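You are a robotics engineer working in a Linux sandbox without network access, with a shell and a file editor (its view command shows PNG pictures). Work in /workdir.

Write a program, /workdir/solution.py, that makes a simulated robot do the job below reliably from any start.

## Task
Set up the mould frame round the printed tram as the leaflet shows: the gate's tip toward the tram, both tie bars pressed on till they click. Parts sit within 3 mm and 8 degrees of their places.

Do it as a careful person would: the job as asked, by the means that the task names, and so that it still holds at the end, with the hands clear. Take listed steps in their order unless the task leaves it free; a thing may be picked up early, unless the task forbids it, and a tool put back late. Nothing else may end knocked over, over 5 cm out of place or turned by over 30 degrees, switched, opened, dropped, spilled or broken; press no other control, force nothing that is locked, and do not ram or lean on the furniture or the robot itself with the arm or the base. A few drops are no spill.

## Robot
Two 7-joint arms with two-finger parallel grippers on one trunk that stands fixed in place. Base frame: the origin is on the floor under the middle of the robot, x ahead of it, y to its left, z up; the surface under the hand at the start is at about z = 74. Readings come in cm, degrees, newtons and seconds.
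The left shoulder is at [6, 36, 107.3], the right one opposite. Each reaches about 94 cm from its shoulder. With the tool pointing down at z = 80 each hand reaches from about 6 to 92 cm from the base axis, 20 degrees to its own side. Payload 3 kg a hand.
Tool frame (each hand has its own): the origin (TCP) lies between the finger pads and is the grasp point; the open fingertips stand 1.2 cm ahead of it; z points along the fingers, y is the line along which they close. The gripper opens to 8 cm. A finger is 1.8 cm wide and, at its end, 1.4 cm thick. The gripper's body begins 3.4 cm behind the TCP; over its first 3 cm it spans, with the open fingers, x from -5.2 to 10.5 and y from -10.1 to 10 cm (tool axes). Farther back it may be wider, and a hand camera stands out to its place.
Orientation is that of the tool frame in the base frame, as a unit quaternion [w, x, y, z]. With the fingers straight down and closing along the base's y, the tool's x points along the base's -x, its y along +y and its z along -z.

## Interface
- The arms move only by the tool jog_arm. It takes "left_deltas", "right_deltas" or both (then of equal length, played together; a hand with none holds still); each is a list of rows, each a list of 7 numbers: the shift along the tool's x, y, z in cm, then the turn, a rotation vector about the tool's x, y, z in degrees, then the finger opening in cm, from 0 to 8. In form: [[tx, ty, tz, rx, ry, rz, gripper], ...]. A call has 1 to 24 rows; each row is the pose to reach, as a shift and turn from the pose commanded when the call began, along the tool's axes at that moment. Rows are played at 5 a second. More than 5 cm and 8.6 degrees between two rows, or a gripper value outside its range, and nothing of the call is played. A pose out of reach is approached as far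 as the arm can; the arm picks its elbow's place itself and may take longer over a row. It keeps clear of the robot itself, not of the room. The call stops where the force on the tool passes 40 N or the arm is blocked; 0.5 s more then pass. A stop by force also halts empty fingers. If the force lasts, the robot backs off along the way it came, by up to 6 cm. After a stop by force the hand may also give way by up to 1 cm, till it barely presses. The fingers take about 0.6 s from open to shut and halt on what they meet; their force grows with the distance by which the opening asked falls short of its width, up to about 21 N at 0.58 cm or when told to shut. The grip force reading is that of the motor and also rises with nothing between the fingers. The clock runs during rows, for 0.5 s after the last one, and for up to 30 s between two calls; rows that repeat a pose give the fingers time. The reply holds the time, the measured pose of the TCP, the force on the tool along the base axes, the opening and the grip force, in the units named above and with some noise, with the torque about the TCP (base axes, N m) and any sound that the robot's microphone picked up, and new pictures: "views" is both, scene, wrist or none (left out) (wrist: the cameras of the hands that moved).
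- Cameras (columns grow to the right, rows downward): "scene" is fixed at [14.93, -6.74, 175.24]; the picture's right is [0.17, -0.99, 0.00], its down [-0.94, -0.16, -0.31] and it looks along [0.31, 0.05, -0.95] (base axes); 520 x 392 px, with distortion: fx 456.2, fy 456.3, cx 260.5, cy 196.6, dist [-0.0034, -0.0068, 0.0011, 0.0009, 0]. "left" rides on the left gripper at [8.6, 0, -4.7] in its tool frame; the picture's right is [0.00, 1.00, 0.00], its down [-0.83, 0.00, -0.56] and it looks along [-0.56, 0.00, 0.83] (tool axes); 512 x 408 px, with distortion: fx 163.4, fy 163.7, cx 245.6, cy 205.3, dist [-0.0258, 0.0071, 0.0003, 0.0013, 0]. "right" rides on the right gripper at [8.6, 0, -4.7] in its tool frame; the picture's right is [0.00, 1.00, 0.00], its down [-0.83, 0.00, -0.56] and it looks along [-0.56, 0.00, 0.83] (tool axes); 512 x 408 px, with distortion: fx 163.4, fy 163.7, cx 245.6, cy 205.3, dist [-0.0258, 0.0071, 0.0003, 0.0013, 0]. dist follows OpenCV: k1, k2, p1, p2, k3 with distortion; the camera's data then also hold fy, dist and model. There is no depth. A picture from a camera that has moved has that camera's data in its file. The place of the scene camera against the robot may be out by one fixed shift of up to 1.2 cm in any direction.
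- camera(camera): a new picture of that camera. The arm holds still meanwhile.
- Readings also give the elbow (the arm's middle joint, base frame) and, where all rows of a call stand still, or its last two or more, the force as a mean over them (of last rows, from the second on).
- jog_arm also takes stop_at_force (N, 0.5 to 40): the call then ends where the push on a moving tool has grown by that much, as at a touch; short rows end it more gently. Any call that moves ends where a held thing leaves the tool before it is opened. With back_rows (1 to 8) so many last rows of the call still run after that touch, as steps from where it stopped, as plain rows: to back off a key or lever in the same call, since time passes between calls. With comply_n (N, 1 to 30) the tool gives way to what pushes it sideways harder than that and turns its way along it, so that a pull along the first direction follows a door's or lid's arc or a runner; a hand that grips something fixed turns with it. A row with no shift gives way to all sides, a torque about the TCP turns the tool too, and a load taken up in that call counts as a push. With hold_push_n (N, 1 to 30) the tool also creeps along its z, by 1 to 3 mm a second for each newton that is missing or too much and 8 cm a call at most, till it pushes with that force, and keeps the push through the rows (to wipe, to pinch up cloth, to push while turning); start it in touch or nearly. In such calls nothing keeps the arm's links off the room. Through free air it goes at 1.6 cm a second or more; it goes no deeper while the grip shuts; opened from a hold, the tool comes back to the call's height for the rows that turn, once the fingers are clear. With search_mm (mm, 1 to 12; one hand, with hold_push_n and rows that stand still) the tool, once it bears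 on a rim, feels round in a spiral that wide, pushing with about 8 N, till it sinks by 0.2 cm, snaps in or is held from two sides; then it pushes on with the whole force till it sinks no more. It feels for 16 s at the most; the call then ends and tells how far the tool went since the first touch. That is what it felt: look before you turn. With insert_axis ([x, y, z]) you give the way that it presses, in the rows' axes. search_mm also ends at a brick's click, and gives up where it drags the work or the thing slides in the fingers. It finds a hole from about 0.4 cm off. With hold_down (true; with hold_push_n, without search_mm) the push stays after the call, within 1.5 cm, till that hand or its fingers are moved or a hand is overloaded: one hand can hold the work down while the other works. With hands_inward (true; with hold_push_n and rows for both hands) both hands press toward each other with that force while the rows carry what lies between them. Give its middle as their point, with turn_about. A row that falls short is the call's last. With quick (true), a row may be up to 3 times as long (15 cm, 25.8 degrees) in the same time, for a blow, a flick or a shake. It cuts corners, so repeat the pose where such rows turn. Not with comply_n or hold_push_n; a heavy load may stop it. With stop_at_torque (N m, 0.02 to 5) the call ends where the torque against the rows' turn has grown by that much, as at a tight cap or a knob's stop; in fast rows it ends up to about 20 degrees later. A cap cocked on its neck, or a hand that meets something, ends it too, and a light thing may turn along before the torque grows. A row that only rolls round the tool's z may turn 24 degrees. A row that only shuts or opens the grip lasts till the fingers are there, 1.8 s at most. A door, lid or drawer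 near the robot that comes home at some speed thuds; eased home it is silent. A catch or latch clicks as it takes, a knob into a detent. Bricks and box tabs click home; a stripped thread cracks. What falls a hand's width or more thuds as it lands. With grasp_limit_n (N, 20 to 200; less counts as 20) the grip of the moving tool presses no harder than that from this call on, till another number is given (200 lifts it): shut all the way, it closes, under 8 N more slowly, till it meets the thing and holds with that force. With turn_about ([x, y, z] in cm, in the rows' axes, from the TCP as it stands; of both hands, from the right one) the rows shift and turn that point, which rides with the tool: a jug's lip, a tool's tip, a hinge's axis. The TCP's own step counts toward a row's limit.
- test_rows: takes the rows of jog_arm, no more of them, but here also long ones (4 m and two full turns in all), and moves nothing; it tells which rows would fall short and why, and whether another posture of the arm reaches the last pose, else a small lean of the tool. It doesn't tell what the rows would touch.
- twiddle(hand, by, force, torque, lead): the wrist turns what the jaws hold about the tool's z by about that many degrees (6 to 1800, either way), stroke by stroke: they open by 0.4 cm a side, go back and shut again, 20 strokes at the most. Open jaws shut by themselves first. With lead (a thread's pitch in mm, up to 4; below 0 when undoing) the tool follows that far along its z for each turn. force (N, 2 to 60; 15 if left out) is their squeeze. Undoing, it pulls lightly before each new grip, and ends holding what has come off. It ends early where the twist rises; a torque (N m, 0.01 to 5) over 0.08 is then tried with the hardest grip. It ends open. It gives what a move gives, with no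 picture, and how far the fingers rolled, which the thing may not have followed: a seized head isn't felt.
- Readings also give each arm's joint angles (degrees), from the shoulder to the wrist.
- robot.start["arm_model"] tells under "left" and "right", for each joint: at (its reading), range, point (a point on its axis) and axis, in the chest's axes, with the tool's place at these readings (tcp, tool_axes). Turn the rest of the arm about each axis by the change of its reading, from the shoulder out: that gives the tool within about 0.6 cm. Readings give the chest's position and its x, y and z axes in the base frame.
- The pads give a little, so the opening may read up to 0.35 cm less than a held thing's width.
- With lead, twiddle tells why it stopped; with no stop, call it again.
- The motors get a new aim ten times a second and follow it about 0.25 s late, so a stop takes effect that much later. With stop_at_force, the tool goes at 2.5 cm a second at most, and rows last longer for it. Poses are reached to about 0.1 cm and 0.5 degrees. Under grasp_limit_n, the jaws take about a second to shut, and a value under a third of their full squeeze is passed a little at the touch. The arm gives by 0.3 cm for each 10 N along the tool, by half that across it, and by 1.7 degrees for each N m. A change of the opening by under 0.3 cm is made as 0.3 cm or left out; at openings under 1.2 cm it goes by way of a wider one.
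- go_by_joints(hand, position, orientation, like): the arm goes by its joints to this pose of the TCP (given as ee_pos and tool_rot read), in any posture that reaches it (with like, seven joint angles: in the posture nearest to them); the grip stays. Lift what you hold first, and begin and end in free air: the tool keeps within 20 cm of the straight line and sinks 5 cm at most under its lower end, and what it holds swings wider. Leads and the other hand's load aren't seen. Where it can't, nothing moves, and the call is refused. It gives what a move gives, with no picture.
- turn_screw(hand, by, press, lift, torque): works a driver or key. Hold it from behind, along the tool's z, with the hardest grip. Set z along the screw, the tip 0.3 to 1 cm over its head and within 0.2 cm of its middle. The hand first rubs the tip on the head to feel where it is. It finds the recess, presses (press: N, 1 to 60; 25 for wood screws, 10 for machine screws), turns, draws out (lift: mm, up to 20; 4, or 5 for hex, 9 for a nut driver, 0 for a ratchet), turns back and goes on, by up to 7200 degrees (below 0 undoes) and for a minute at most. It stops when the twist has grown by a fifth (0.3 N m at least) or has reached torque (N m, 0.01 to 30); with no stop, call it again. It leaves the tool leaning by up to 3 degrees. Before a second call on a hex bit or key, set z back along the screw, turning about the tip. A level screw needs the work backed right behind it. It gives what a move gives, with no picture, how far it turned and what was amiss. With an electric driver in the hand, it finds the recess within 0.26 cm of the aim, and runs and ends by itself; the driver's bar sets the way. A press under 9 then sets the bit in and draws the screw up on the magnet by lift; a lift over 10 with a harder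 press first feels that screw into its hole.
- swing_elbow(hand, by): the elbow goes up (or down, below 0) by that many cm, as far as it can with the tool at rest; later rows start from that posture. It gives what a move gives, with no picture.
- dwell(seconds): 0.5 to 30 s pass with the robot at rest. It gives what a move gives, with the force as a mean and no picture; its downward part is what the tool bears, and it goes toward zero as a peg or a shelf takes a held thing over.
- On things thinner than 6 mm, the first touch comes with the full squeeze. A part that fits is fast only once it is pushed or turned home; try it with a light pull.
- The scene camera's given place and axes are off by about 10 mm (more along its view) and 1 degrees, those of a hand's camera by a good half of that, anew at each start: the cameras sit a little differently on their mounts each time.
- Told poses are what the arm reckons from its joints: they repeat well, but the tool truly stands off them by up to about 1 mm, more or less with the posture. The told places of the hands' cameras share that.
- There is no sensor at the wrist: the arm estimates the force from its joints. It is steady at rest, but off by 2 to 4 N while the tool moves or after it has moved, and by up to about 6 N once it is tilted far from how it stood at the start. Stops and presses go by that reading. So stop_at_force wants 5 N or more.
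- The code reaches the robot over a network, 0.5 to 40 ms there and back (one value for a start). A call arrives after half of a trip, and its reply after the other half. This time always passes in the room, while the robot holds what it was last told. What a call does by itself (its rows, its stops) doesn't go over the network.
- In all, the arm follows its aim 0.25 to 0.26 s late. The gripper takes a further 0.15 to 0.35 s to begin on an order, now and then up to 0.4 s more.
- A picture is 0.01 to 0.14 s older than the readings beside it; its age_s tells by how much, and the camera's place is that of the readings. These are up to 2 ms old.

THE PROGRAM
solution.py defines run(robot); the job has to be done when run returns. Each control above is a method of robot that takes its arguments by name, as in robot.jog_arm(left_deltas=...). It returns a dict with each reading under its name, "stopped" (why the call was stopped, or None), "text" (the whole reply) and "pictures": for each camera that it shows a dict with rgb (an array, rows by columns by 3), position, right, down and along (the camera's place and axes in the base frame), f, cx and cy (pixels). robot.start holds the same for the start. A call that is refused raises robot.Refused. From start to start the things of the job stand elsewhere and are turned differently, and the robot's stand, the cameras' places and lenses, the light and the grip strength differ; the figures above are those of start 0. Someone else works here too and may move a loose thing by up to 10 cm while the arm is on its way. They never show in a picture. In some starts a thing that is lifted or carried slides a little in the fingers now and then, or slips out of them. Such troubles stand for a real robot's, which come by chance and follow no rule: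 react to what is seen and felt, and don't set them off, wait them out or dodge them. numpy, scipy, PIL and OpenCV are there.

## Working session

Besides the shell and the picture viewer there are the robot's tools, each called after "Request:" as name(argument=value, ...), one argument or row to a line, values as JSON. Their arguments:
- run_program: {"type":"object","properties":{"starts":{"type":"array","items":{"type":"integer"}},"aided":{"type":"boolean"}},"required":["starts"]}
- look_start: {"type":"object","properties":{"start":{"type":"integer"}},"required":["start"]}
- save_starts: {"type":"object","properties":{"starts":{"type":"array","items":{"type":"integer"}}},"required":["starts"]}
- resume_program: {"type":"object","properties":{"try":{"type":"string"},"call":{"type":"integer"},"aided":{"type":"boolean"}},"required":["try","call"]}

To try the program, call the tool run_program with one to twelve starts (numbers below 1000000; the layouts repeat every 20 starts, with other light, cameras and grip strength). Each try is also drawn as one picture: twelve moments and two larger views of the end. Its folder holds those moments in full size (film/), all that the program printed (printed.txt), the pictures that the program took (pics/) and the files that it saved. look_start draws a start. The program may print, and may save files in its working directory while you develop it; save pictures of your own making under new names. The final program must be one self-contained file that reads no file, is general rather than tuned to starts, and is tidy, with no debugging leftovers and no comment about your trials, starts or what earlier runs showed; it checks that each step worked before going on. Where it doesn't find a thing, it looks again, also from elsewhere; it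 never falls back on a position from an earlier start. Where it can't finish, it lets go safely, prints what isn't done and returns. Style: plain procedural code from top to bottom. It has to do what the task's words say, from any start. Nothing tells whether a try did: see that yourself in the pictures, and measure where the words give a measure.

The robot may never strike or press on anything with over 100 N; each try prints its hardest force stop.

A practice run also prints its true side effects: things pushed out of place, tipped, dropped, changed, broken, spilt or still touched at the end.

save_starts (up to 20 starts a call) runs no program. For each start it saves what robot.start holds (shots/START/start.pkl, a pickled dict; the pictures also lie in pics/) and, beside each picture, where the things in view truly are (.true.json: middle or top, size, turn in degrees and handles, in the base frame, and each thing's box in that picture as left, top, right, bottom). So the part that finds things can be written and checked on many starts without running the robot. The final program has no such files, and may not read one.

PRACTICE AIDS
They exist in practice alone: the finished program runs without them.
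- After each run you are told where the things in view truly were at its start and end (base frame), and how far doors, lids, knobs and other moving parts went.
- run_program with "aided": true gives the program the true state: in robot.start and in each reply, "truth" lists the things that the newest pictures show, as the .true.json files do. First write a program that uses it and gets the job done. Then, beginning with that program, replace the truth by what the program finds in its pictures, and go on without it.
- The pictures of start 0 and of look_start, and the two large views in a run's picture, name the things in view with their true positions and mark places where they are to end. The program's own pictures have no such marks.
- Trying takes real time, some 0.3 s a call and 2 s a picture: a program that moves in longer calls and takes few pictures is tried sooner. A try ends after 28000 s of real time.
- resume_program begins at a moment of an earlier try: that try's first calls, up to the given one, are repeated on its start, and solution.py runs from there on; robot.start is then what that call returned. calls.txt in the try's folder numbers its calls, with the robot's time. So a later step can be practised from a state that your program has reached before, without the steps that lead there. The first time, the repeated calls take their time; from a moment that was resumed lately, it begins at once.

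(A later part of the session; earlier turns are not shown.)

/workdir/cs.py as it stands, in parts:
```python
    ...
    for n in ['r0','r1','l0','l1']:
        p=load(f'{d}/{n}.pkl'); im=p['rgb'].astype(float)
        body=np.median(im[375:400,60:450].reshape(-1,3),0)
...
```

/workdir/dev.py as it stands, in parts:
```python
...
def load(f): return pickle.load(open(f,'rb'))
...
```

View /workdir/v/a.png

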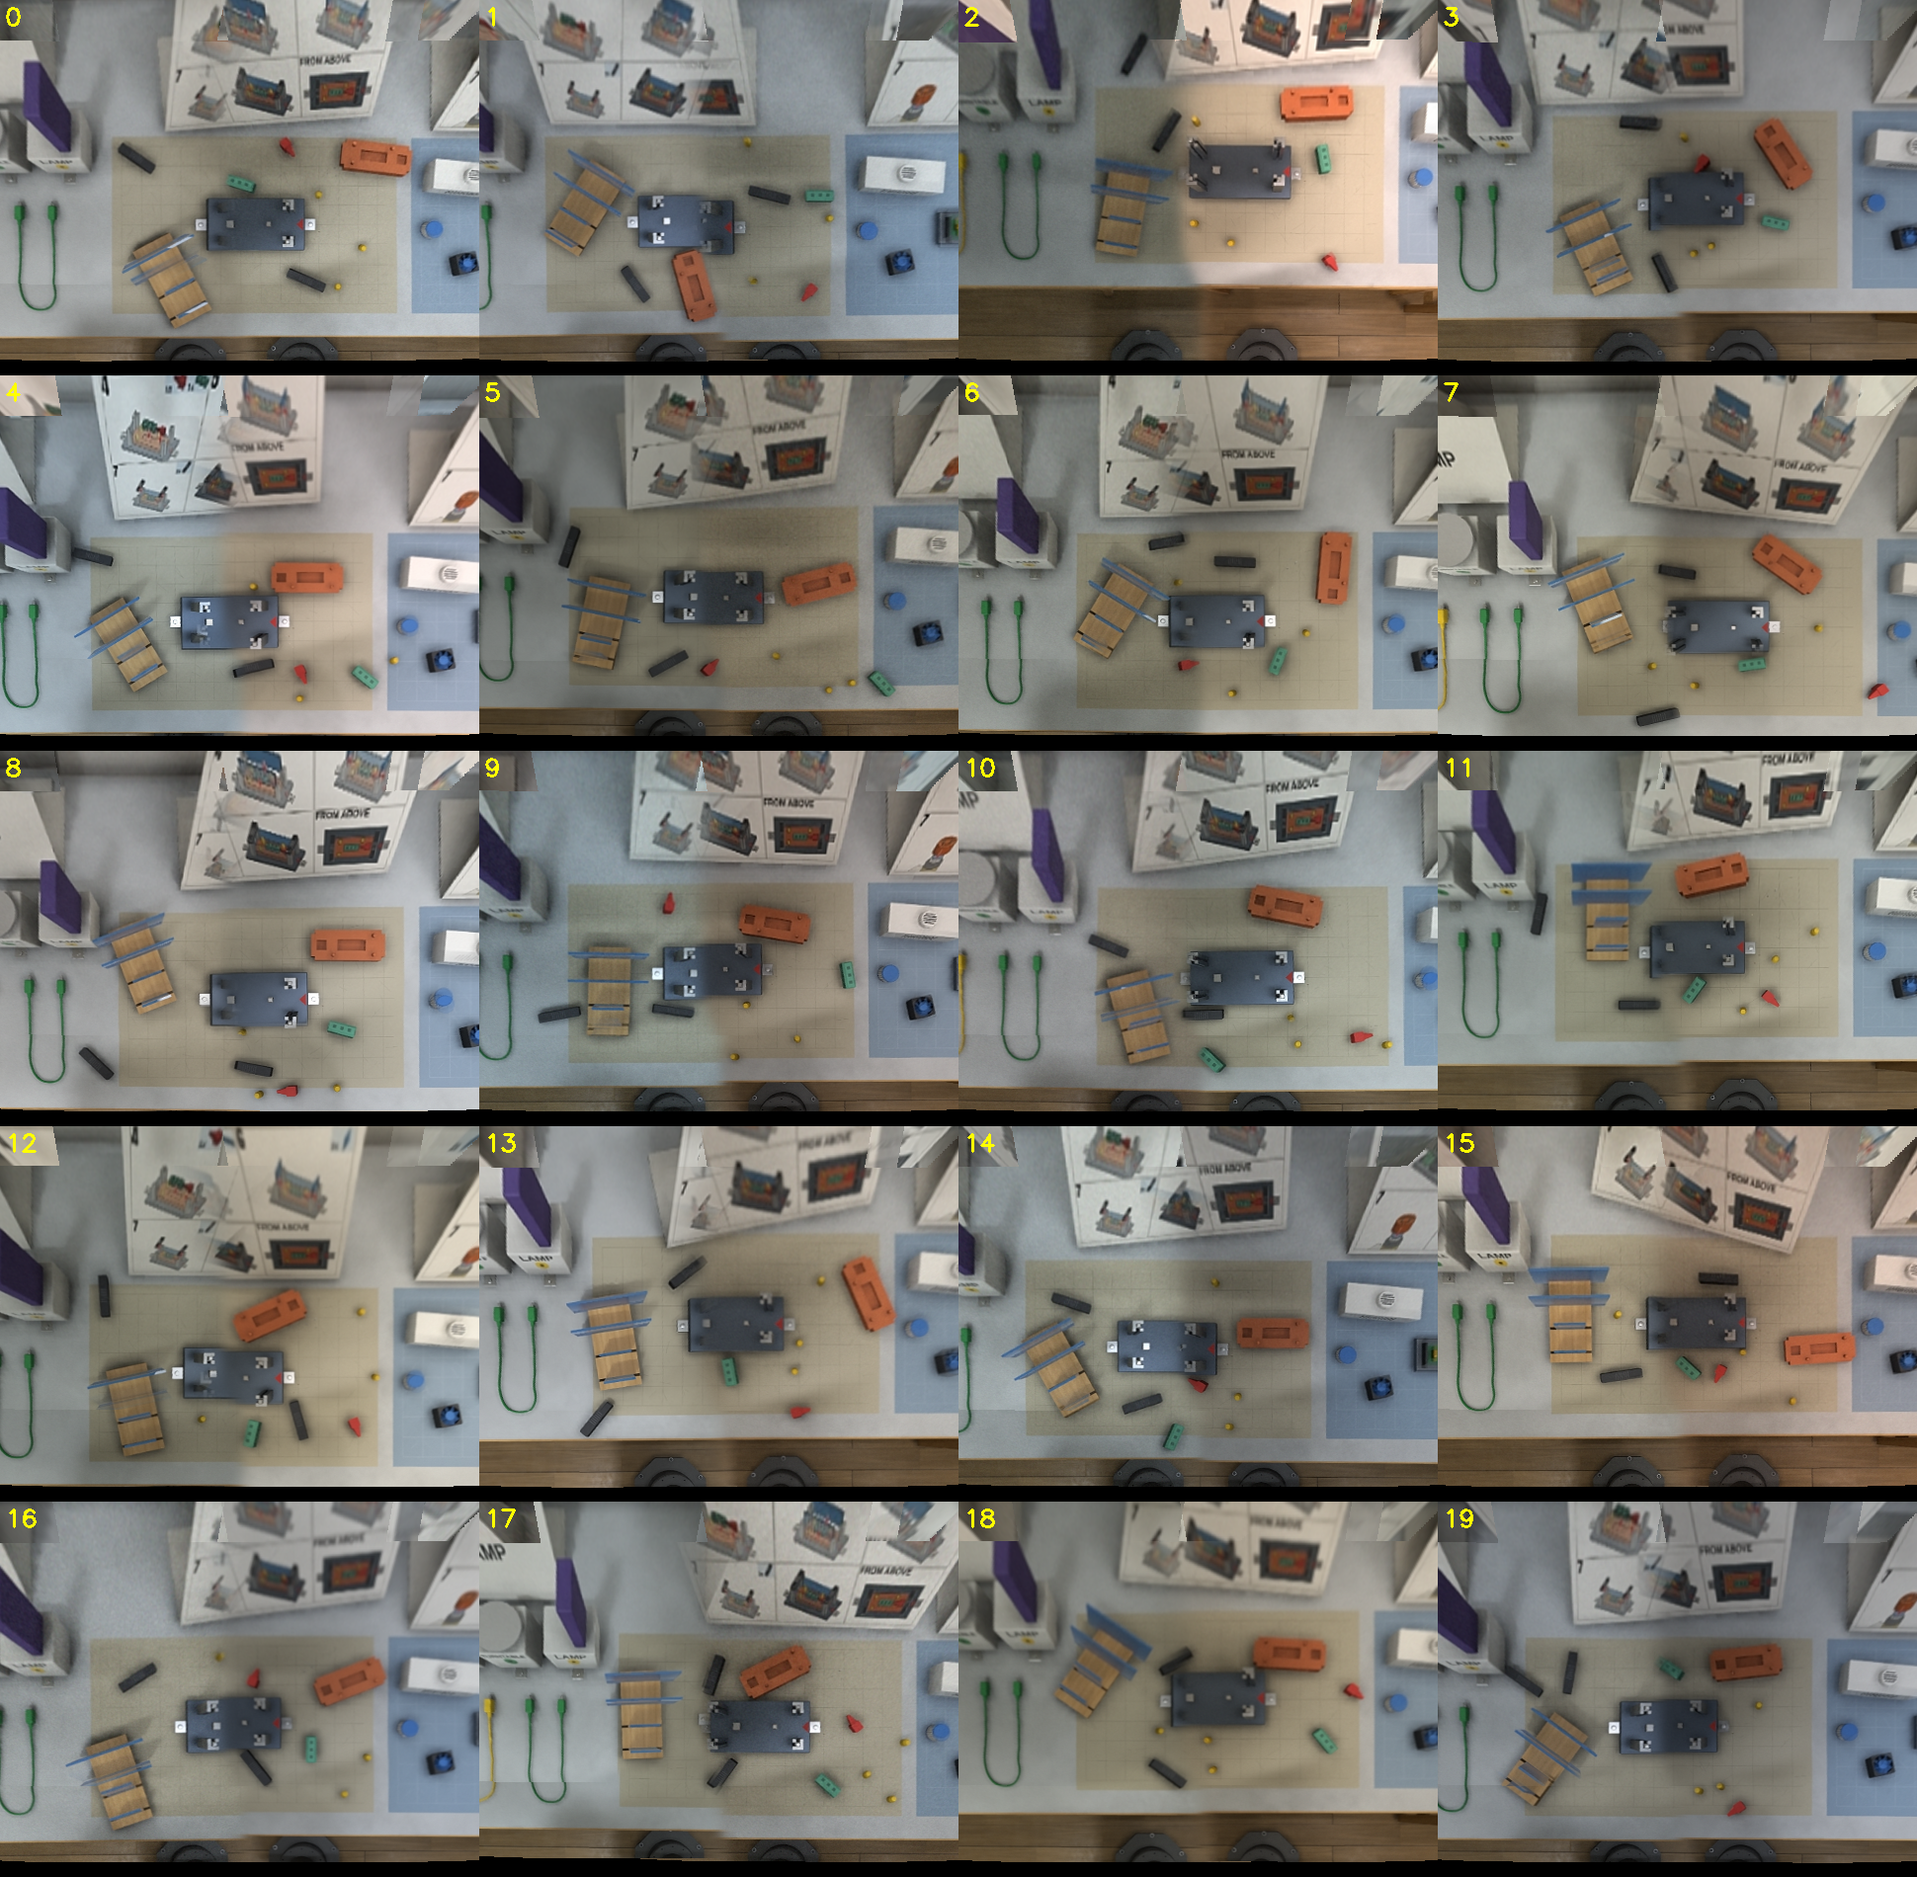

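```bash
mkdir -p /workdir/src && cd /workdir/src && cat > a_head.py <<'EOF'
"""Sets up the mould frame round the printed tram, in the leaflet's order.

Lengths are in cm and angles in degrees. A pose is a 4 x 4 matrix in the robot's base frame.
The frame's own axes are u (toward the red arrow), v (across) and z (up from the table).
"""
from types import SimpleNamespace

import cv2
import numpy as np
from scipy import ndimage
from scipy.spatial import ConvexHull
from scipy.spatial.transform import Rotation

TABLE = 74.0
SIDE = {"left": 1, "right": -1}

job = SimpleNamespace()


# ---------------------------------------------------------------- poses

def shift(x=0.0, y=0.0, z=0.0):
    pose = np.eye(4)
    pose[:3, 3] = x, y, z
    return pose


def turn(axis, angle):
    pose = np.eye(4)
    pose[:3, :3] = Rotation.from_euler(axis, angle, degrees=True).as_matrix()
    return pose


def from_row(row):
    """The pose of a shift and a rotation vector."""
    pose = shift(*row[:3])
    pose[:3, :3] = Rotation.from_rotvec(np.array(row[3:6], float), degrees=True).as_matrix()
    return pose


def to_row(pose):
    return np.r_[pose[:3, 3], Rotation.from_matrix(pose[:3, :3]).as_rotvec(degrees=True)]


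def inverse(pose):
    return np.linalg.inv(pose)


def apply(pose, points):
    return points @ pose[:3, :3].T + pose[:3, 3]


def unit(vectors):
    return vectors / np.linalg.norm(vectors, axis=-1, keepdims=True)


def gap(a, b):
    """The distance and the angle between two poses."""
    row = to_row(inverse(a) @ b)
    return np.linalg.norm(row[:3]), np.linalg.norm(row[3:])


def apart(a, b):
    """The level distance between two poses."""
    return np.hypot(*(a[:2, 3] - b[:2, 3]))


DOWN = turn("y", 180)


# ---------------------------------------------------------------- shapes

def rect(x0, x1, y0, y1, z):
    return np.array([[x, y, z] for x in (x0, x1) for y in (y0, y1)], float)


def box(x0, x1, y0, y1, z0, z1):
    return np.vstack([rect(x0, x1, y0, y1, z0), rect(x0, x1, y0, y1, z1)])


def stack(x, y, *levels):
    """A convex solid of rectangles about (x, y), each given as (half length, half width, z)."""
    return np.vstack([rect(x - a, x + a, y - b, y + b, z) for a, b, z in levels])


def lathe(x, y, *levels):
    """A convex solid of circles about (x, y), each given as (radius, z)."""
    angles = np.radians(np.arange(0, 360, 15))
    return np.array([[x + r * np.cos(a), y + r * np.sin(a), z] for r, z in levels for a in angles])


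def face_planes(solid):
    return np.unique(ConvexHull(solid).equations.round(6) + 0.0, axis=0)


def make_shape(solids, spacing):
    """A union of convex solids, with points along its outer edges and over its faces."""
    planes = [face_planes(solid) for solid in solids]
    edges, skin = [], []
    for solid in solids:
        hull = ConvexHull(solid)
        for face, corners in enumerate(hull.simplices):
            a, b, c = solid[corners]
            n = int(max(np.linalg.norm([a - b, b - c, c - a], axis=1)) / 0.5) + 1
            skin += [(i * a + j * b + (n - i - j) * c) / n for i in range(n + 1) for j in range(n + 1 - i)]
            for k, other in enumerate(hull.neighbors[face]):
                normals = hull.equations[[face, other], :3]
                p, q = solid[np.delete(corners, k)]
                length = np.linalg.norm(q - p)
                if other > face and normals[0] @ normals[1] < 0.999 and length > 0.08:
                    n = max(1, int(length / spacing))
                    edges += [[p + (q - p) * (i + 1) / (n + 1), (q - p) / length, *normals] for i in range(n)]
    edges, skin = np.array(edges), np.array(skin)
    point, a, b = edges[:, 0], edges[:, 2], edges[:, 3]
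    cosine = (a * b).sum(1, keepdims=True)
    covered = np.zeros(len(edges), bool)
    for probe in (a + unit(cosine * a - b), b + unit(cosine * b - a), a + b):
        for faces in planes:
            covered |= ((point + 0.01 * probe) @ faces[:, :3].T + faces[:, 3]).max(1) < 0
    skin = skin[np.unique((skin / 0.25).round(), axis=0, return_index=True)[1]]
    corners = np.vstack(solids)
    return SimpleNamespace(solids=solids, planes=planes, edges=edges[~covered], skin=skin, corners=corners,
                           low=corners.min(0), high=corners.max(0))


PLATE, POST, STUD = 1.19, 6.45, 7.17
BED, POCKET = 1.65, 1.15
SHORT_SLOT, LONG_SLOT = 7.235, 3.135
BED_STUDS = [(-4.70, -1.80), (-4.70, 1.80), (2.77, 1.80)]
TRAM_POCKET, GATE_POCKET = -0.60, 5.01
BLOCK_SLOTS, BLOCK_FLOOR = (-6.9, -2.3, 2.3, 6.9), 0.8


def base_solids():
    lip = POST - 0.15
    post = [np.vstack([box(6.34, 7.02, 2.24, 2.915, PLATE, lip), rect(6.34, 6.87, 2.24, 2.765, POST)]),
            np.vstack([box(6.34, 8.13, 3.353, 4.025, PLATE, lip), rect(6.34, 8.13, 3.5, 4.025, POST)]),
            np.vstack([box(7.455, 8.13, 2.24, 4.025, PLATE, lip), rect(7.605, 8.13, 2.24, 4.025, POST)]),
            box(6.82, 7.61, 2.715, 3.505, PLATE, POST),
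            stack(SHORT_SLOT, LONG_SLOT, (0.34, 0.34, POST), (0.34, 0.34, 7.02), (0.225, 0.225, STUD))]
    arrow = np.array([[u, v, z] for u, v in ((8.42, 0), (9.72, 1.21), (9.72, -1.21)) for z in (1.0, PLATE + 0.02)])
    return [box(-9.97, 9.97, -5.17, 5.17, 0, PLATE), box(-12.17, 12.17, -1.17, 1.17, 0, 0.4), arrow,
            stack(-4.5, 0, (0.69, 0.69, PLATE), (0.69, 0.69, 1.82)),
            stack(3.0, 0, (0.43, 0.43, PLATE), (0.43, 0.43, 1.82))] + [
        solid * [i, j, 1] for solid in post for i in (-1, 1) for j in (-1, 1)]


def bed_solids():
    ends = [(-6.945, -3.235), (2.04, 4.07), (5.945, 6.945)]
    return ([box(x0, x1, -2.127, 2.127, 0, BED) for x0, x1 in ends]
            + [box(-6.235, 6.235, 1.036, 2.856, 0, BED) * [1, side, 1] for side in (-1, 1)]
            + [box(4.0, 6.0, 0.935, 2.127, 0, BED) * [1, side, 1] for side in (-1, 1)]
            + [box(-6.0, 6.0, -2.0, 2.0, 0, POCKET)]
            + [lathe(x, y, (0.35, BED), (0.35, 2.23)) for x, y in BED_STUDS])


def tram_solids():
    body = stack(0, 0, (2.42, 0.9, 0), (2.56, 1.0, 0.22), (2.56, 1.0, 1.87), (2.56, 0.66, 2.11))
    return [body] + [stack(x, 0, (0.32, 0.32, 2.0), (0.32, 0.32, 2.2)) for x in (-1.4, 0, 1.4)]


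def gate_solids():
    tip = np.array([[x, side * y, z] for x, y, heights in ((-0.89, 0.69, (0.73, 1.68)), (-2.87, 0.24, (1.04, 1.36)))
                    for z in heights for side in (-1, 1)])
    return [stack(0, 0, (0.8, 0.8, 0), (0.89, 0.89, 0.25), (0.89, 0.89, 1.95)), tip]


SHAPES = {
    "base": make_shape(base_solids(), 0.25),
    "bed": make_shape(bed_solids(), 0.2),
    "cone": make_shape([lathe(0, 0, (0.68, 0), (0.68, 1.11), (0.455, 1.645))], 0.1),
    "tram": make_shape(tram_solids(), 0.15),
    "gate": make_shape(gate_solids(), 0.12),
    "long wall": make_shape([box(-6.78, 6.78, -0.2, 0.2, 0, 5.1)], 0.2),
    "short wall": make_shape([box(-2.68, 2.68, -0.2, 0.2, 0, 5.1)], 0.15),
    "tie bar": make_shape([box(-4.025, 4.025, -0.9, 0.9, 0, 1.3)], 0.15),
    "block": make_shape([box(-4.0, 4.0, -8.8, 8.8, 0, 1.8)], 0.25),
}


def finger_solids(opening):
    """The two fingers in the tool frame."""
    y = opening / 2
    pad = box(-0.9, 0.9, y, y + 1.45, -0.7, 1.2)
    shank = np.vstack([rect(-0.9, 0.9, y + 0.3, y + 1.5, -0.7), box(-1.05, 1.05, y + 0.3, y + 2.65, -3.4, -2.4)])
    return [solid * [1, side, 1] for solid in (pad, shank) for side in (-1, 1)]


EOF
cat > b_see.py <<'EOF'
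# ---------------------------------------------------------------- pictures

def make_view(hand, picture, tool, opening):
    """A hand camera's picture, white-balanced on the gripper's grey body."""
    image = picture["rgb"].astype(np.float32)
    grey = np.median(image[375:400, 60:450].reshape(-1, 3), axis=0)
    image *= grey.mean() / grey
    image *= 130 / np.percentile(image[:300].mean(2), 65)
    axes = np.c_[picture["right"], picture["down"], picture["along"]]
    told = shift(*picture["position"])
    told[:3, :3] = Rotation.from_matrix(axes).as_matrix()
    lens = (picture["f"], picture["fy"], picture["cx"] - 0.5, picture["cy"] - 0.5, *picture["dist"])
    return SimpleNamespace(hand=hand, image=image, told=told, lens=lens, tool=tool, opening=opening, colours={})


def camera_pose(view):
    return view.told @ job.mount[view.hand]


def project(view, points):
    """The pixels of points; those that are not in front of the camera land far outside."""
    fx, fy, cx, cy, k1, k2, p1, p2, k3 = view.lens
    local = apply(inverse(camera_pose(view)), points)
    ahead = local[..., 2] > 0.33 * np.linalg.norm(local, axis=-1)
    depth = np.where(ahead, local[..., 2], 1e3)
    x, y = local[..., 0] / depth, local[..., 1] / depth
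    r = x * x + y * y
    gain = 1 + r * (k1 + r * (k2 + r * k3))
    pixels = np.stack([fx * (x * gain + 2 * p1 * x * y + p2 * (r + 2 * x * x)) + cx,
                       fy * (y * gain + p1 * (r + 2 * y * y) + 2 * p2 * x * y) + cy], -1)
    pixels[~ahead] = -1e4
    return pixels


def sample(image, pixels, how=cv2.INTER_LINEAR):
    pixels = pixels.astype(np.float32)
    return cv2.remap(image, pixels[..., 0], pixels[..., 1], how)


def silhouette(view, solids, pose):
    mask = np.zeros(view.image.shape[:2], np.uint8)
    for solid in solids:
        pixels = project(view, apply(pose, solid))
        pixels = pixels[pixels[:, 0] > -5e3]
        if len(pixels) > 2:
            cv2.fillConvexPoly(mask, cv2.convexHull((pixels * 16).astype(np.int32)), 255, cv2.LINE_AA, 4)
    return mask > 200


def open_area(view):
    """The pixels that the hand itself does not cover."""
    fingers = silhouette(view, finger_solids(view.opening), view.tool)
    body = project(view, apply(view.tool, np.array([[1.9, 0, -3.4]])))[0, 1]
    area = cv2.dilate(fingers.astype(np.uint8), np.ones((3, 3), np.uint8)) == 0
    area[int(body) - 3:] = area[:3] = area[:, :3] = area[:, -3:] = False
    return area.astype(np.uint8)


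def hidden(points, eye, things):
    """Which of the points lie behind one of the things, seen from the eye."""
    result = np.zeros(len(points), bool)
    for thing in things:
        local = apply(inverse(thing.pose), points)
        rays = apply(inverse(thing.pose), eye) - local
        shape = SHAPES[thing.kind]
        middle, radius = (shape.low + shape.high) / 2, np.linalg.norm(shape.high - shape.low) / 2
        near = np.flatnonzero(np.linalg.norm(np.cross(middle - local, unit(rays)), axis=1) < radius)
        for faces in shape.planes if len(near) else ():
            height = local[near] @ faces[:, :3].T + faces[:, 3] + 0.005
            slope = rays[near] @ faces[:, :3].T
            crossing = -height / np.where(abs(slope) < 1e-9, 1e-9, slope)
            enter = np.where(slope <= -1e-9, crossing, 0).max(1)
            leave = np.where(slope > -1e-9, crossing, 1).min(1)
            result[near] |= leave > enter + 1e-5
    return result


def make_thing(kind, pose):
    return SimpleNamespace(kind=kind, pose=pose)


def visible_edges(view, thing, others):
    """Points on the edges of a thing that show in a view, and the edges' directions."""
    eye = camera_pose(view)[:3, 3]
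    edges = SHAPES[thing.kind].edges
    rays = unit(apply(inverse(thing.pose), eye) - edges[:, 0])
    a, b = (rays * edges[:, 2]).sum(1), (rays * edges[:, 3]).sum(1)
    sharp = (edges[:, 2] * edges[:, 3]).sum(1) < 0.8
    edges = edges[(a * b < 0) | (sharp & (np.minimum(a, b) > 0.15))]
    points = apply(thing.pose, edges[:, 0])
    shown = sample(view.area, project(view, points)[None], cv2.INTER_NEAREST)[0] > 0
    edges, points = edges[shown], points[shown]
    shown = ~hidden(points, eye, [thing, *others])
    return points[shown], edges[shown, 1] @ thing.pose[:3, :3].T


def match_edges(view, thing, others, reach):
    """For each visible edge point: the pixels to the nearest edge in the picture, their change
    for each cm that the point moves, and how clear that edge is."""
    points, along = visible_edges(view, thing, others)
    pixels = project(view, points)
    change = np.stack([project(view, points + 0.01 * axis) - pixels for axis in np.eye(3)], -1) / 0.01
    tangent = (change @ along[..., None])[..., 0]
    long_enough = np.linalg.norm(tangent, axis=1) > 0.25 * np.linalg.norm(change, axis=(1, 2))
    points, pixels, change, tangent = (a[long_enough] for a in (points, pixels, change, tangent))
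    if not len(points):
        return points, np.zeros(0), points, np.zeros(0)
    tangent = unit(tangent)
    normal = tangent[:, ::-1] * [-1, 1]
    steps = np.arange(-reach - 1, reach + 1.01, 0.5)
    lines = pixels[:, None] + steps[:, None] * normal[:, None]
    profile = sum(sample(view.image, lines + k * tangent[:, None], cv2.INTER_CUBIC) for k in (-1, 0, 1)) / 3
    contrast = np.linalg.norm(profile[:, 2:] - profile[:, :-2], axis=2)
    before, peak, after = contrast[:, :-2], contrast[:, 1:-1], contrast[:, 2:]
    merit = (peak >= before) * (peak > after) * peak * np.exp(-(steps[2:-2] / reach) ** 2)
    best = np.arange(len(points)), merit.argmax(1)
    curve = np.minimum(before[best] - 2 * peak[best] + after[best], -1e-6)
    offset = steps[2:-2][best[1]] + np.clip(0.25 * (before[best] - after[best]) / curve, -0.5, 0.5)
    clarity = np.clip((peak[best] - 4) / 16, 0, 1) * (merit[best] > 0)
    return points, offset, (normal[:, None] @ change)[:, 0], clarity


def motion_rows(points, slopes, frame):
    """How the pixels change when the points make a small shift and turn about a frame."""
    local, slopes = apply(inverse(frame), points), slopes @ frame[:3, :3]
    return np.c_[slopes, np.radians(np.cross(local, slopes))]


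def fit(thing, views, others, spread, reaches, frame=None, mount_spread=(0,) * 6):
    """Lays the edges of a thing on those in the views. Spread is how far its pose may be off about
    the frame, mount_spread how far the camera's may be. Returns the pose and the share of edges found."""
    frame = shift(*thing.pose[:3, 3]) if frame is None else frame
    stiffness = 1 / np.maximum(np.r_[spread, mount_spread], 1e-4) ** 2
    total, pose, support = np.zeros(12), thing.pose, 0.0
    for reach in reaches:
        rows, offsets, clarities = [], [], []
        for view in views:
            points, offset, slopes, clarity = match_edges(view, make_thing(thing.kind, pose), others, reach)
            rows.append(np.c_[motion_rows(points, slopes, frame), -motion_rows(points, slopes, camera_pose(view))])
            offsets.append(offset)
            clarities.append(clarity)
        rows, offsets, clarities = np.vstack(rows), np.concatenate(offsets), np.concatenate(clarities)
        if len(rows) < 8:
            return thing.pose, 0.0
        step = np.zeros(12)
        for scale in (0.6, 0.4, 0.3, 0.2, 0.2, 0.2):
            weights = clarities / (1 + ((offsets - rows @ step) / (scale * reach)) ** 2)
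            step = np.linalg.solve(rows.T @ (rows * weights[:, None]) + np.diag(stiffness),
                                   rows.T @ (weights * offsets) - stiffness * total)
        total += step
        pose = frame @ from_row(total[:6]) @ inverse(frame) @ thing.pose
        if any(mount_spread):
            job.mount[views[0].hand] = job.mount[views[0].hand] @ from_row(step[6:])
        support = np.mean(np.sqrt(clarities) * (abs(offsets - rows @ step) < 0.8))
    return pose, support


EOF
cd /workdir && cat > dv.py <<'EOF'
"""offline helpers on top of the sources"""
import glob, pickle, json, sys, time, os
src=''.join(open(f).read() for f in sorted(glob.glob('/workdir/src/[a-y]_*.py')))
exec(compile(src,'sol','exec'),globals())
np.set_printoptions(suppress=True,linewidth=200,precision=2)
job.mount={h:np.eye(4) for h in SIDE}
def oldview(f,hand,opening=8):
    p=pickle.load(open(f,'rb')); T=shift(*p['pose'][0]); T[:3,:3]=p['pose'][1]
    v=make_view(hand,p,T,opening); v.area=open_area(v); return v
def survey_views(s):
    d=glob.glob(f'/workdir/runs/00[89]_start{s}')[0]
    return {n:oldview(f'{d}/{n}.pkl','right' if n[0]=='r' else 'left') for n in['r0','r1','l0','l1']}
KN={'parting bed':'bed','printed tram':'tram','pouring gate':'gate','locating cone':'cone','long mould wall':'long wall','short mould wall':'short wall','tie bar':'tie bar','slotted block':'block'}
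def from_truth(t):
    k=KN[t['name']]; T=shift(*t['centre'][:2],t['foot_top_z'][0])@turn('z',t['yaw']+(90 if k=='tie bar' else 0))
    if k=='gate': T=T@shift(0.99)
    return make_thing(k,T)
def truth(s):
    out={}
    for f in glob.glob(f'/workdir/shots/{s%20}/pics/*.true.json'):
        for t in json.load(open(f))['things']:
            if t['name'] in KN: out[(t['name'],tuple(t['centre']))]=from_truth(t)
    return list(out.values())
def yaw_of(T): return np.degrees(np.arctan2(T[1,0],T[0,0]))
def show(T): return '(%.2f %.2f %.2f | %.1f tilt %.1f)'%(*T[:3,3],yaw_of(T),np.degrees(np.arccos(min(1,abs(T[2,2])))))
def overlay(v,things,others=(),sc=3,pad=15,crop=True,text=''):
    im=cv2.resize(np.clip(v.image,0,255).astype(np.uint8),None,fx=sc,fy=sc,interpolation=cv2.INTER_CUBIC); U=[]
    c,_=cv2.findContours(cv2.resize(v.area,None,fx=sc,fy=sc,interpolation=cv2.INTER_NEAREST),cv2.RETR_LIST,cv2.CHAIN_APPROX_SIMPLE); cv2.drawContours(im,c,-1,(255,0,255),1)
    for t in things:
        P,_=visible_edges(v,t,[o for o in list(things)+list(others) if o is not t]); uv=project(v,P); U.append(uv)
        for q in (uv+0.5)*sc-0.5: cv2.circle(im,(int(q[0]*16),int(q[1]*16)),12,(0,255,255),-1,cv2.LINE_AA,4)
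    U=np.vstack(U) if U else []
    if crop and len(U):
        a=np.maximum(U.min(0)-pad,0)*sc; b=np.minimum(U.max(0)+pad,[512,408])*sc
        im=im[int(a[1]):int(b[1]),int(a[0]):int(b[0])].copy()
    if text: cv2.putText(im,text,(3,14),0,0.5,(255,255,0),1)
    return im
def tile(ims,cols,f='/workdir/v/a.png',W=None):
    ims=[i for i in ims if i.size]
    if W: ims=[cv2.resize(i,None,fx=W/max(i.shape[:2]),fy=W/max(i.shape[:2]),interpolation=cv2.INTER_AREA) for i in ims]
    H=max(i.shape[0] for i in ims); W=max(i.shape[1] for i in ims)
    ims=[cv2.copyMakeBorder(i,0,H-i.shape[0],0,W-i.shape[1],0) for i in ims]
    while len(ims)%cols: ims.append(ims[0]*0)
    cv2.imwrite(f,np.vstack([np.hstack(ims[i:i+cols]) for i in range(0,len(ims),cols)])[...,::-1])
EOF
cat > t1.py <<'EOF'
import time; t=time.time()
from dv import *
print(time.time()-t,{k:(len(s.edges),len(s.skin)) for k,s in SHAPES.items()})
D,q,x,ql,xl=pickle.load(open('cal0.pkl','rb'))
V=[oldview(f,'right') for f in sorted(glob.glob('runs/004_start0/b??.pkl'))]
B=make_thing('base',shift(53.3,0.3,74)@turn('z',-91))
t=time.time()
for sel in [V,V[::4],V[1::4],V[2::4]]:
    job.mount['right']=np.eye(4)
    T,s=fit(B,sel,[],[2,2,0,0,0,3],[12,10,8,6,4,3,2,1.5,1.5],mount_spread=[1,1,1,1,1,1])
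    print(show(T),s,to_row(job.mount['right']),time.time()-t)
B.pose=T
ims=[overlay(V[k],[B],crop=False,sc=2) for k in (0,14)]
for f,w in [('005_start0/cone_grip',1.3),('005_start0/tie_grip',1.8),('007_start0/gate_held',1.78),('007_start0/tram_held',2.0)]:
    ims.append(overlay(oldview(f'runs/{f}.pkl','right',w),[B],crop=False,sc=2))
tile(ims,2)
EOF
python t1.py
```

```text
1.3325884342193604 {'base': (1717, 8527), 'bed': (784, 3791), 'cone': (456, 140), 'tram': (438, 512), 'gate': (308, 284), 'long wall': (376, 1398), 'short wall': (284, 592), 'tie bar': (292, 500), 'block': (436, 3360)}
(52.82 0.02 74.00 | -90.0 tilt 0.0) 0.83814 [-0.01  0.44 -0.43 -0.1  -0.5  -0.48] 2.646946668624878
(52.82 0.03 74.00 | -90.1 tilt 0.0) 0.83710414 [ 0.    0.45 -0.43 -0.1  -0.58 -0.37] 3.3711161613464355
(52.81 0.02 74.00 | -90.0 tilt 0.0) 0.84748757 [-0.01  0.44 -0.42 -0.11 -0.56 -0.45] 4.043024778366089
(52.82 0.03 74.00 | -89.7 tilt 0.0) 0.8390074 [-0.05  0.45 -0.44 -0.07 -0.35 -0.65] 4.676828145980835
```

View /workdir/v/a.png

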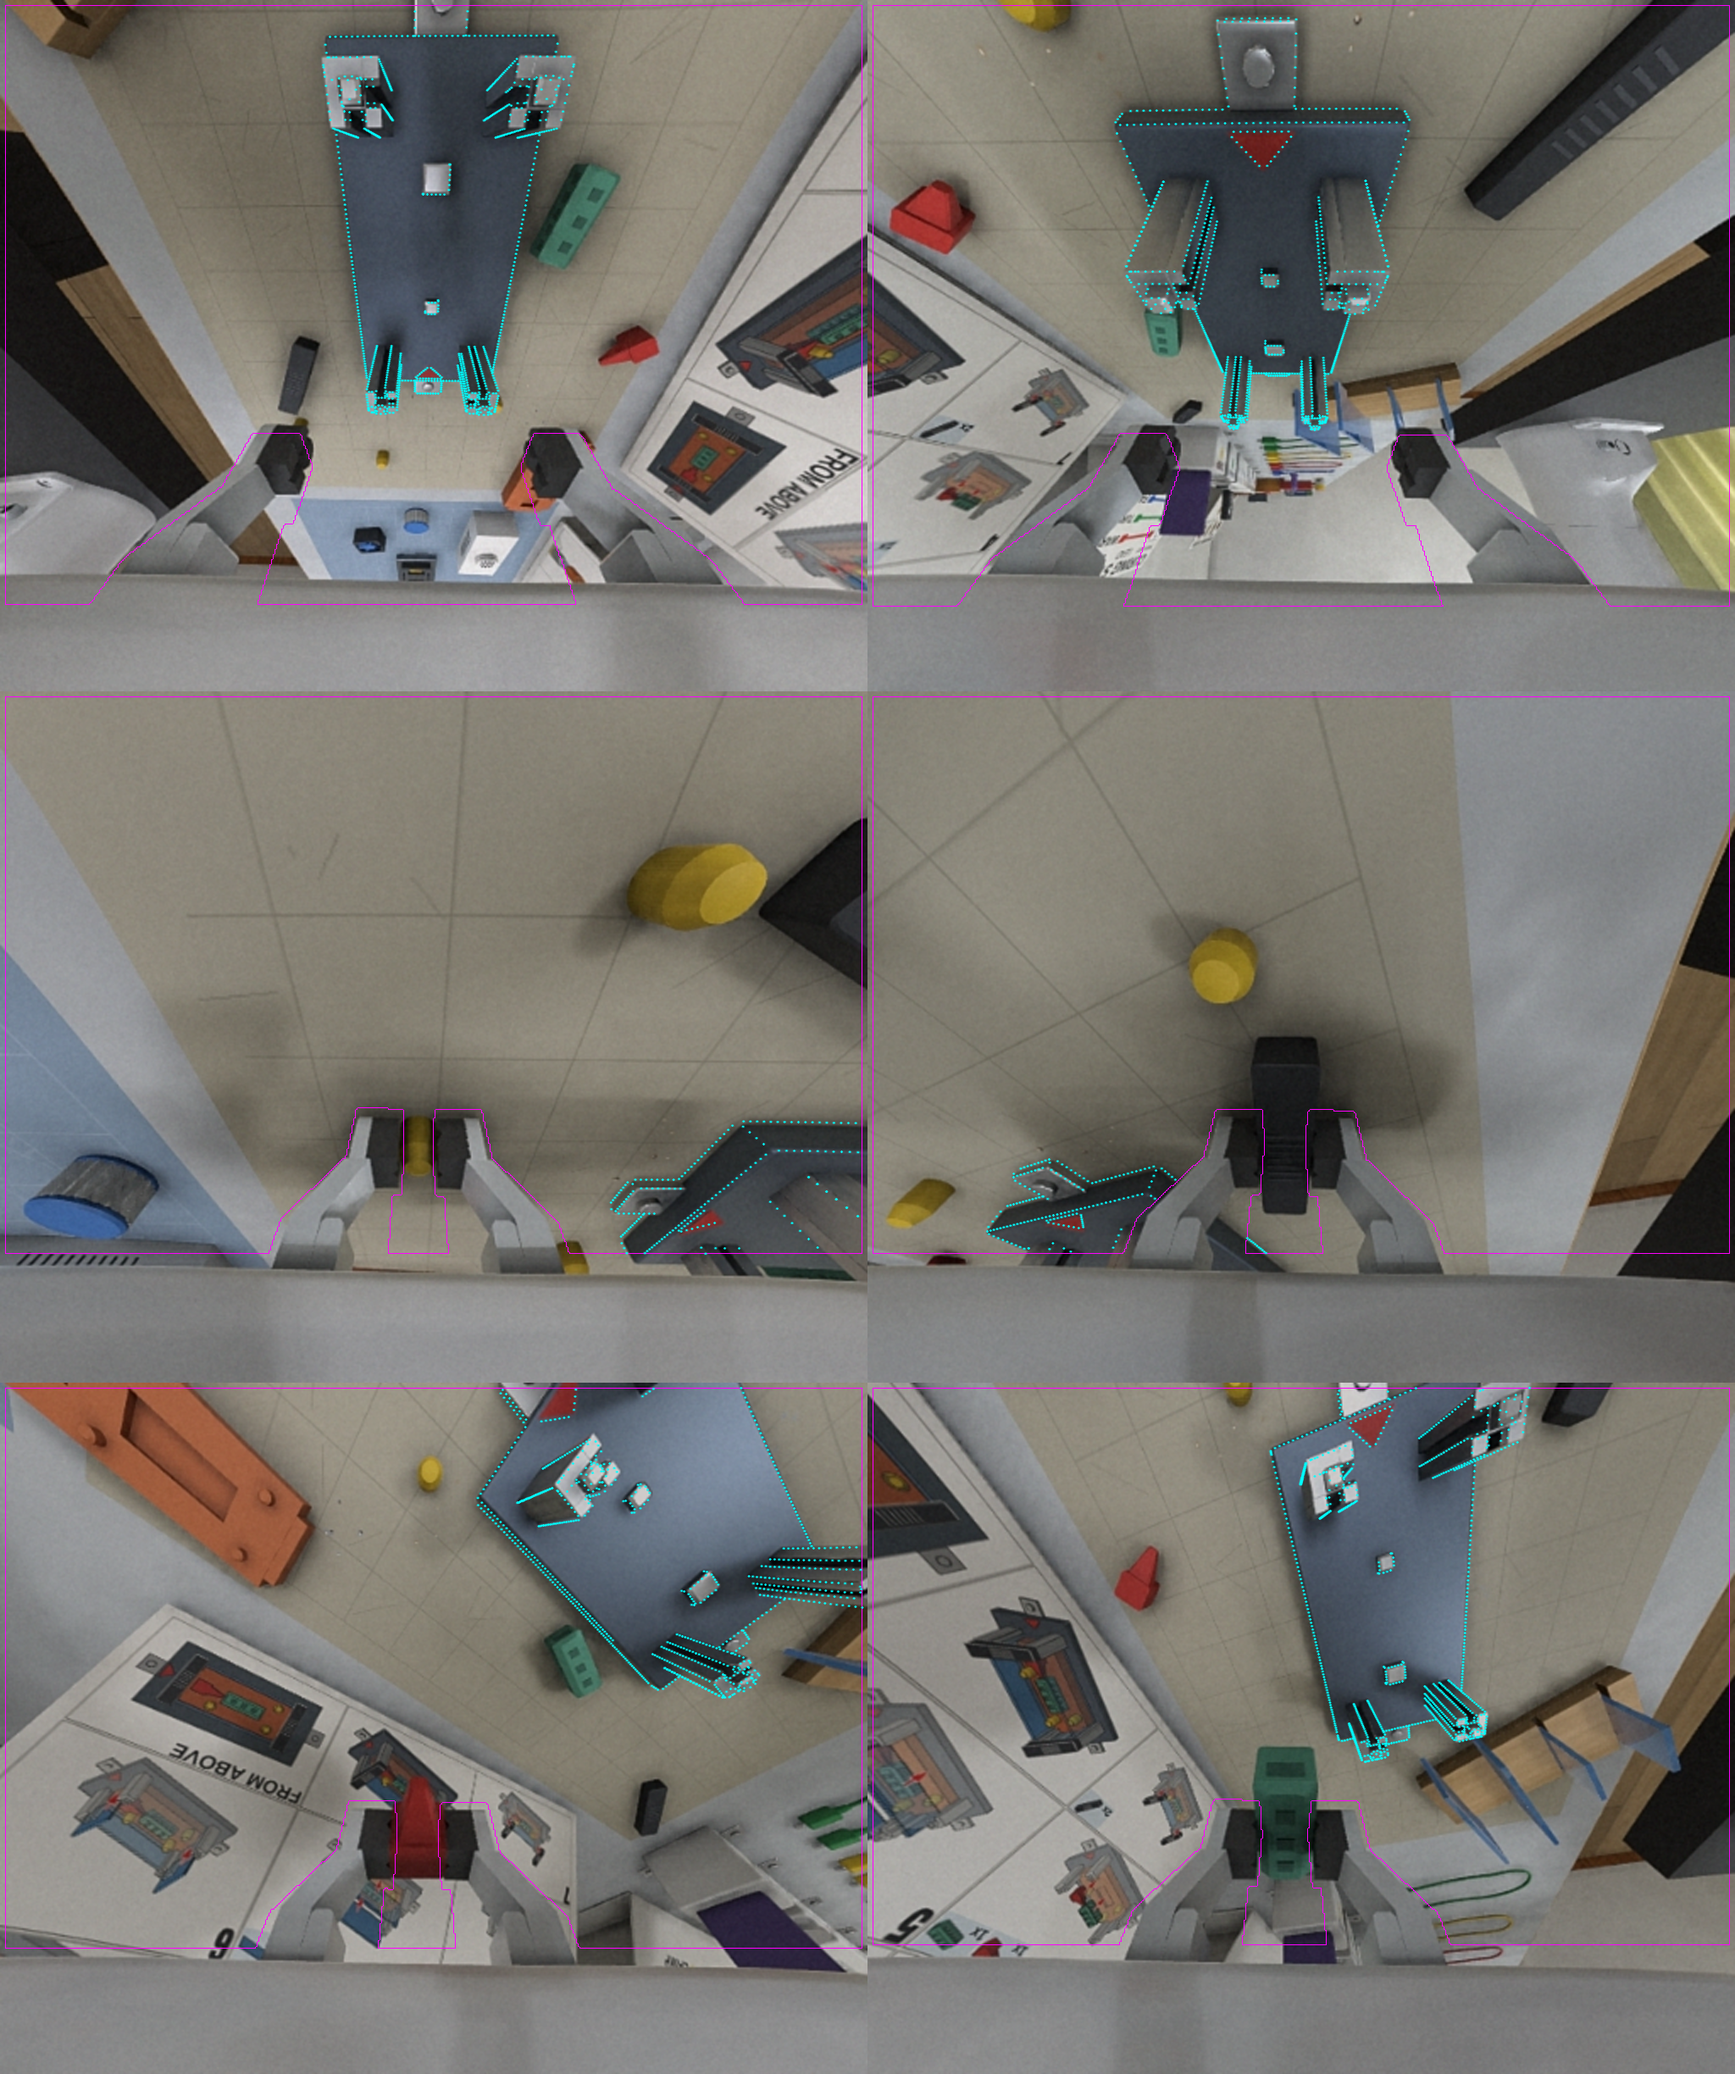

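```bash
cd /workdir/src && python - <<'EOF'
import re
s=open('a_head.py').read()
s=s.replace("shank = np.vstack([rect(-0.9, 0.9, y + 0.3, y + 1.5, -0.7), box(-1.05, 1.05, y + 0.3, y + 2.65, -3.4, -2.4)])",
"shank = np.vstack([rect(-0.9, 0.9, y + 0.6, y + 1.5, -0.7), box(-1.05, 1.05, y + 1.1, y + 2.65, -3.4, -2.4)])")
open('a_head.py','w').write(s)
s=open('b_see.py').read()
s=s.replace("np.array([[1.9, 0, -3.4]])","np.array([[2.2, 0, -3.4]])")
open('b_see.py','w').write(s)
EOF
cat > c_find.py <<'EOF'
# ---------------------------------------------------------------- finding things

COLOURS = {  # hue from and to, saturation from and to, brightness from and to
    "base": (195, 245, 0.14, 0.6, 0, 999),
    "gate": (-15, 9, 0.5, 1.1, 25, 999),
}


def colour_map(view, kind):
    """How well each pixel matches the colour of a kind of thing, from 0 to 1."""
    if kind not in view.colours:
        hue0, hue1, pale, rich, dark, bright = COLOURS[kind]
        hue, saturation, value = cv2.split(cv2.cvtColor(cv2.GaussianBlur(view.image, (0, 0), 0.6), cv2.COLOR_RGB2HSV))
        hue = abs((hue - (hue0 + hue1) / 2 + 180) % 360 - 180)
        margins = [((hue1 - hue0) / 2 - hue) / 6, (saturation - pale) / 0.1, (rich - saturation) / 0.1,
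                   (value - dark) / 16, (bright - value) / 16]
        view.colours[kind] = np.clip(0.5 + np.min(margins, axis=0), 0, 1)
    return view.colours[kind]


def footprint_peaks(kind, rest, views, others, middle, extent, count):
    """The poses near a point at which the footprint of a thing, resting so, best fills its colour."""
    cell, shape = 0.25, SHAPES[kind]
    corners = apply(rest, shape.corners)
    height = min(corners[:, 2].max() / 2, 1.2)
    steps = np.arange(-extent, extent + cell, cell)
    grid = np.stack(np.meshgrid(middle[0] + steps, middle[1] + steps, [TABLE + height]), -1)[:, :, 0]
    seen, evidence = 1e-12, 0.0
    for view in views:
        area = view.area.copy()
        for thing in others:
            area[silhouette(view, SHAPES[thing.kind].solids, thing.pose)] = 0
        pixels = project(view, grid)
        weight = sample(area, pixels, cv2.INTER_NEAREST) / ((grid - camera_pose(view)[:3, 3]) ** 2).sum(-1) ** 2
        seen, evidence = seen + weight, evidence + weight * sample(colour_map(view, kind), pixels)
    evidence = (evidence / seen).astype(np.float32)
    radius = int(np.hypot(corners[:, 0], corners[:, 1]).max() / cell) + 8
    yaws = np.arange(0, 360, 7.5)
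    scores = []
    for yaw in yaws:
        inner = np.zeros((2 * radius + 1,) * 2, np.uint8)
        outline = apply(turn("z", yaw), corners)[:, :2] / cell + radius
        cv2.fillConvexPoly(inner, cv2.convexHull((outline * 16).astype(np.int32)), 1, cv2.LINE_8, 4)
        distance = cv2.distanceTransform(1 - inner, cv2.DIST_L2, 3) * cell
        ring = (distance > 0.4) & (distance < 1.6)
        scores.append(cv2.filter2D(evidence, -1, inner / inner.sum() - ring / ring.sum(), borderType=cv2.BORDER_CONSTANT))
    best, which = np.max(scores, axis=0), np.argmax(scores, axis=0)
    peaks = np.argwhere((best == ndimage.maximum_filter(best, 7)) & (best > 0.22))
    peaks = sorted(map(tuple, peaks), key=lambda cell_index: -best[cell_index])[:count]
    return [shift(*grid[at][:2], TABLE) @ turn("z", yaws[which[at]]) @ rest for at in peaks]


EOF
cd /workdir && cat > t2.py <<'EOF'
from dv import *
cal={}; ims=[]
for s in range(20):
    job.mount={h:np.eye(4) for h in SIDE}
    V=survey_views(s); t=time.time()
    P=footprint_peaks('base',np.eye(4),list(V.values()),[],(58,0),40,3)
    T=P[0]
    red=lambda T:np.mean([sample(colour_map(v,'gate'),project(v,apply(T,np.array([[[9.2,0,1.2]]])))) for v in V.values()])
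    out=[]
    for h in SIDE:
        vs=[v for v in V.values() if v.hand==h]; res=[]
        for f in (0,180):
            job.mount[h]=np.eye(4)
            T2,sc=fit(make_thing('base',T@turn('z',f)),vs,[],[1,1,0,0,0,5],[8,6,4,3,2,1.5,1.5],mount_spread=[.5]*3+[.6]*3)
            res.append((sc,T2,job.mount[h]))
        sc,T2,job.mount[h]=max(res,key=lambda r:r[0]); out.append(f'{show(T2)} {res[0][0]:.2f} {res[1][0]:.2f}')
        cal[s,h]=(T2,job.mount[h])
    print(s,len(P),show(T),out,round(time.time()-t,1))
pickle.dump(cal,open('cal20.pkl','wb'))
EOF
python t2.py
```

```text
0 3 (46.25 -35.50 74.00 | 0.0 tilt 0.0) ['(46.63 -35.99 74.00 | 0.8 tilt 0.0) 0.44 0.43', '(46.50 -35.31 74.00 | -176.7 tilt 0.0) 0.24 0.24'] 0.6
1 3 (52.50 9.75 74.00 | 90.0 tilt 0.0) ['(53.16 9.92 74.00 | -89.9 tilt 0.0) 0.79 0.83', '(52.31 10.25 74.00 | -90.0 tilt 0.0) 0.75 0.79'] 0.8
2 3 (62.25 -4.75 74.00 | 90.0 tilt 0.0) ['(62.92 -4.76 74.00 | -89.8 tilt 0.0) 0.71 0.75', '(62.68 -5.06 74.00 | -89.9 tilt 0.0) 0.78 0.81'] 0.9
3 3 (51.50 -35.75 74.00 | 0.0 tilt 0.0) ['(51.82 -35.84 74.00 | -178.7 tilt 0.0) 0.39 0.39', '(51.22 -35.14 74.00 | 1.0 tilt 0.0) 0.16 0.16'] 0.7
4 3 (48.00 5.50 74.00 | 90.0 tilt 0.0) ['(47.97 5.28 74.00 | -89.8 tilt 0.0) 0.83 0.86', '(48.13 5.71 74.00 | -90.1 tilt 0.0) 0.70 0.74'] 0.9
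5 3 (53.00 4.50 74.00 | 90.0 tilt 0.0) ['(53.09 4.98 74.00 | -90.0 tilt 0.0) 0.80 0.85', '(52.80 4.75 74.00 | -90.0 tilt 0.0) 0.75 0.79'] 0.8
6 3 (42.50 -35.75 74.00 | 0.0 tilt 0.0) ['(43.02 -36.03 74.00 | -1.3 tilt 0.0) 0.52 0.52', '(42.71 -36.10 74.00 | 0.7 tilt 0.0) 0.21 0.21'] 0.5
7 3 (47.50 -5.50 74.00 | 90.0 tilt 0.0) ['(47.40 -5.08 74.00 | -89.6 tilt 0.0) 0.78 0.83', '(47.43 -5.12 74.00 | -89.9 tilt 0.0) 0.71 0.75'] 0.8
8 3 (47.75 0.00 74.00 | 90.0 tilt 0.0) ['(47.90 -0.49 74.00 | -90.0 tilt 0.0) 0.79 0.83', '(47.94 0.14 74.00 | -89.9 tilt 0.0) 0.78 0.83'] 0.8
9 3 (53.25 4.50 74.00 | 90.0 tilt 0.0) ['(52.82 4.95 74.00 | -89.9 tilt 0.0) 0.81 0.85', '(53.92 4.74 74.00 | -90.0 tilt 0.0) 0.80 0.84'] 0.8
10 3 (52.00 -5.50 74.00 | 90.0 tilt 0.0) ['(52.48 -5.14 74.00 | -89.7 tilt 0.0) 0.74 0.78', '(52.28 -5.30 74.00 | -89.9 tilt 0.0) 0.79 0.83'] 0.8
11 3 (52.00 -36.00 74.00 | 0.0 tilt 0.0) ['(52.28 -36.26 74.00 | 0.5 tilt 0.0) 0.36 0.31', '(52.09 -35.70 74.00 | 0.8 tilt 0.0) 0.18 0.18'] 0.7
12 3 (47.50 4.50 74.00 | 90.0 tilt 0.0) ['(47.91 4.80 74.00 | -90.0 tilt 0.0) 0.78 0.82', '(47.56 4.76 74.00 | -90.3 tilt 0.0) 0.63 0.67'] 0.8
13 3 (52.00 -36.00 74.00 | 0.0 tilt 0.0) ['(51.69 -36.36 74.00 | 1.6 tilt 0.0) 0.44 0.44', '(51.77 -35.29 74.00 | 0.8 tilt 0.0) 0.14 0.13'] 0.7
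14 3 (53.00 9.75 74.00 | 90.0 tilt 0.0) ['(53.50 9.73 74.00 | -89.9 tilt 0.0) 0.82 0.86', '(52.68 9.85 74.00 | -89.9 tilt 0.0) 0.79 0.83'] 0.8
15 3 (51.75 -35.75 74.00 | 0.0 tilt 0.0) ['(51.56 -35.97 74.00 | -178.9 tilt 0.0) 0.34 0.35', '(51.59 -34.76 74.00 | 1.3 tilt 0.0) 0.20 0.20'] 0.7
16 3 (52.75 4.50 74.00 | 90.0 tilt 0.0) ['(52.46 4.72 74.00 | -90.1 tilt 0.0) 0.73 0.77', '(52.97 5.04 74.00 | -90.0 tilt 0.0) 0.64 0.68'] 0.8
17 3 (52.75 -4.50 74.00 | 90.0 tilt 0.0) ['(54.16 -4.81 74.00 | -89.4 tilt 0.0) 0.74 0.81', '(52.72 -4.57 74.00 | -90.2 tilt 0.0) 0.76 0.80'] 0.8
18 3 (51.75 -36.00 74.00 | 0.0 tilt 0.0) ['(51.28 -36.35 74.00 | -178.9 tilt 0.0) 0.34 0.34', '(51.89 -35.93 74.00 | 2.9 tilt 0.0) 0.15 0.14'] 0.6
19 3 (52.25 5.50 74.00 | 90.0 tilt 0.0) ['(52.19 5.26 74.00 | -90.0 tilt 0.0) 0.80 0.84', '(52.55 5.27 74.00 | -90.1 tilt 0.0) 0.75 0.79'] 0.8
```

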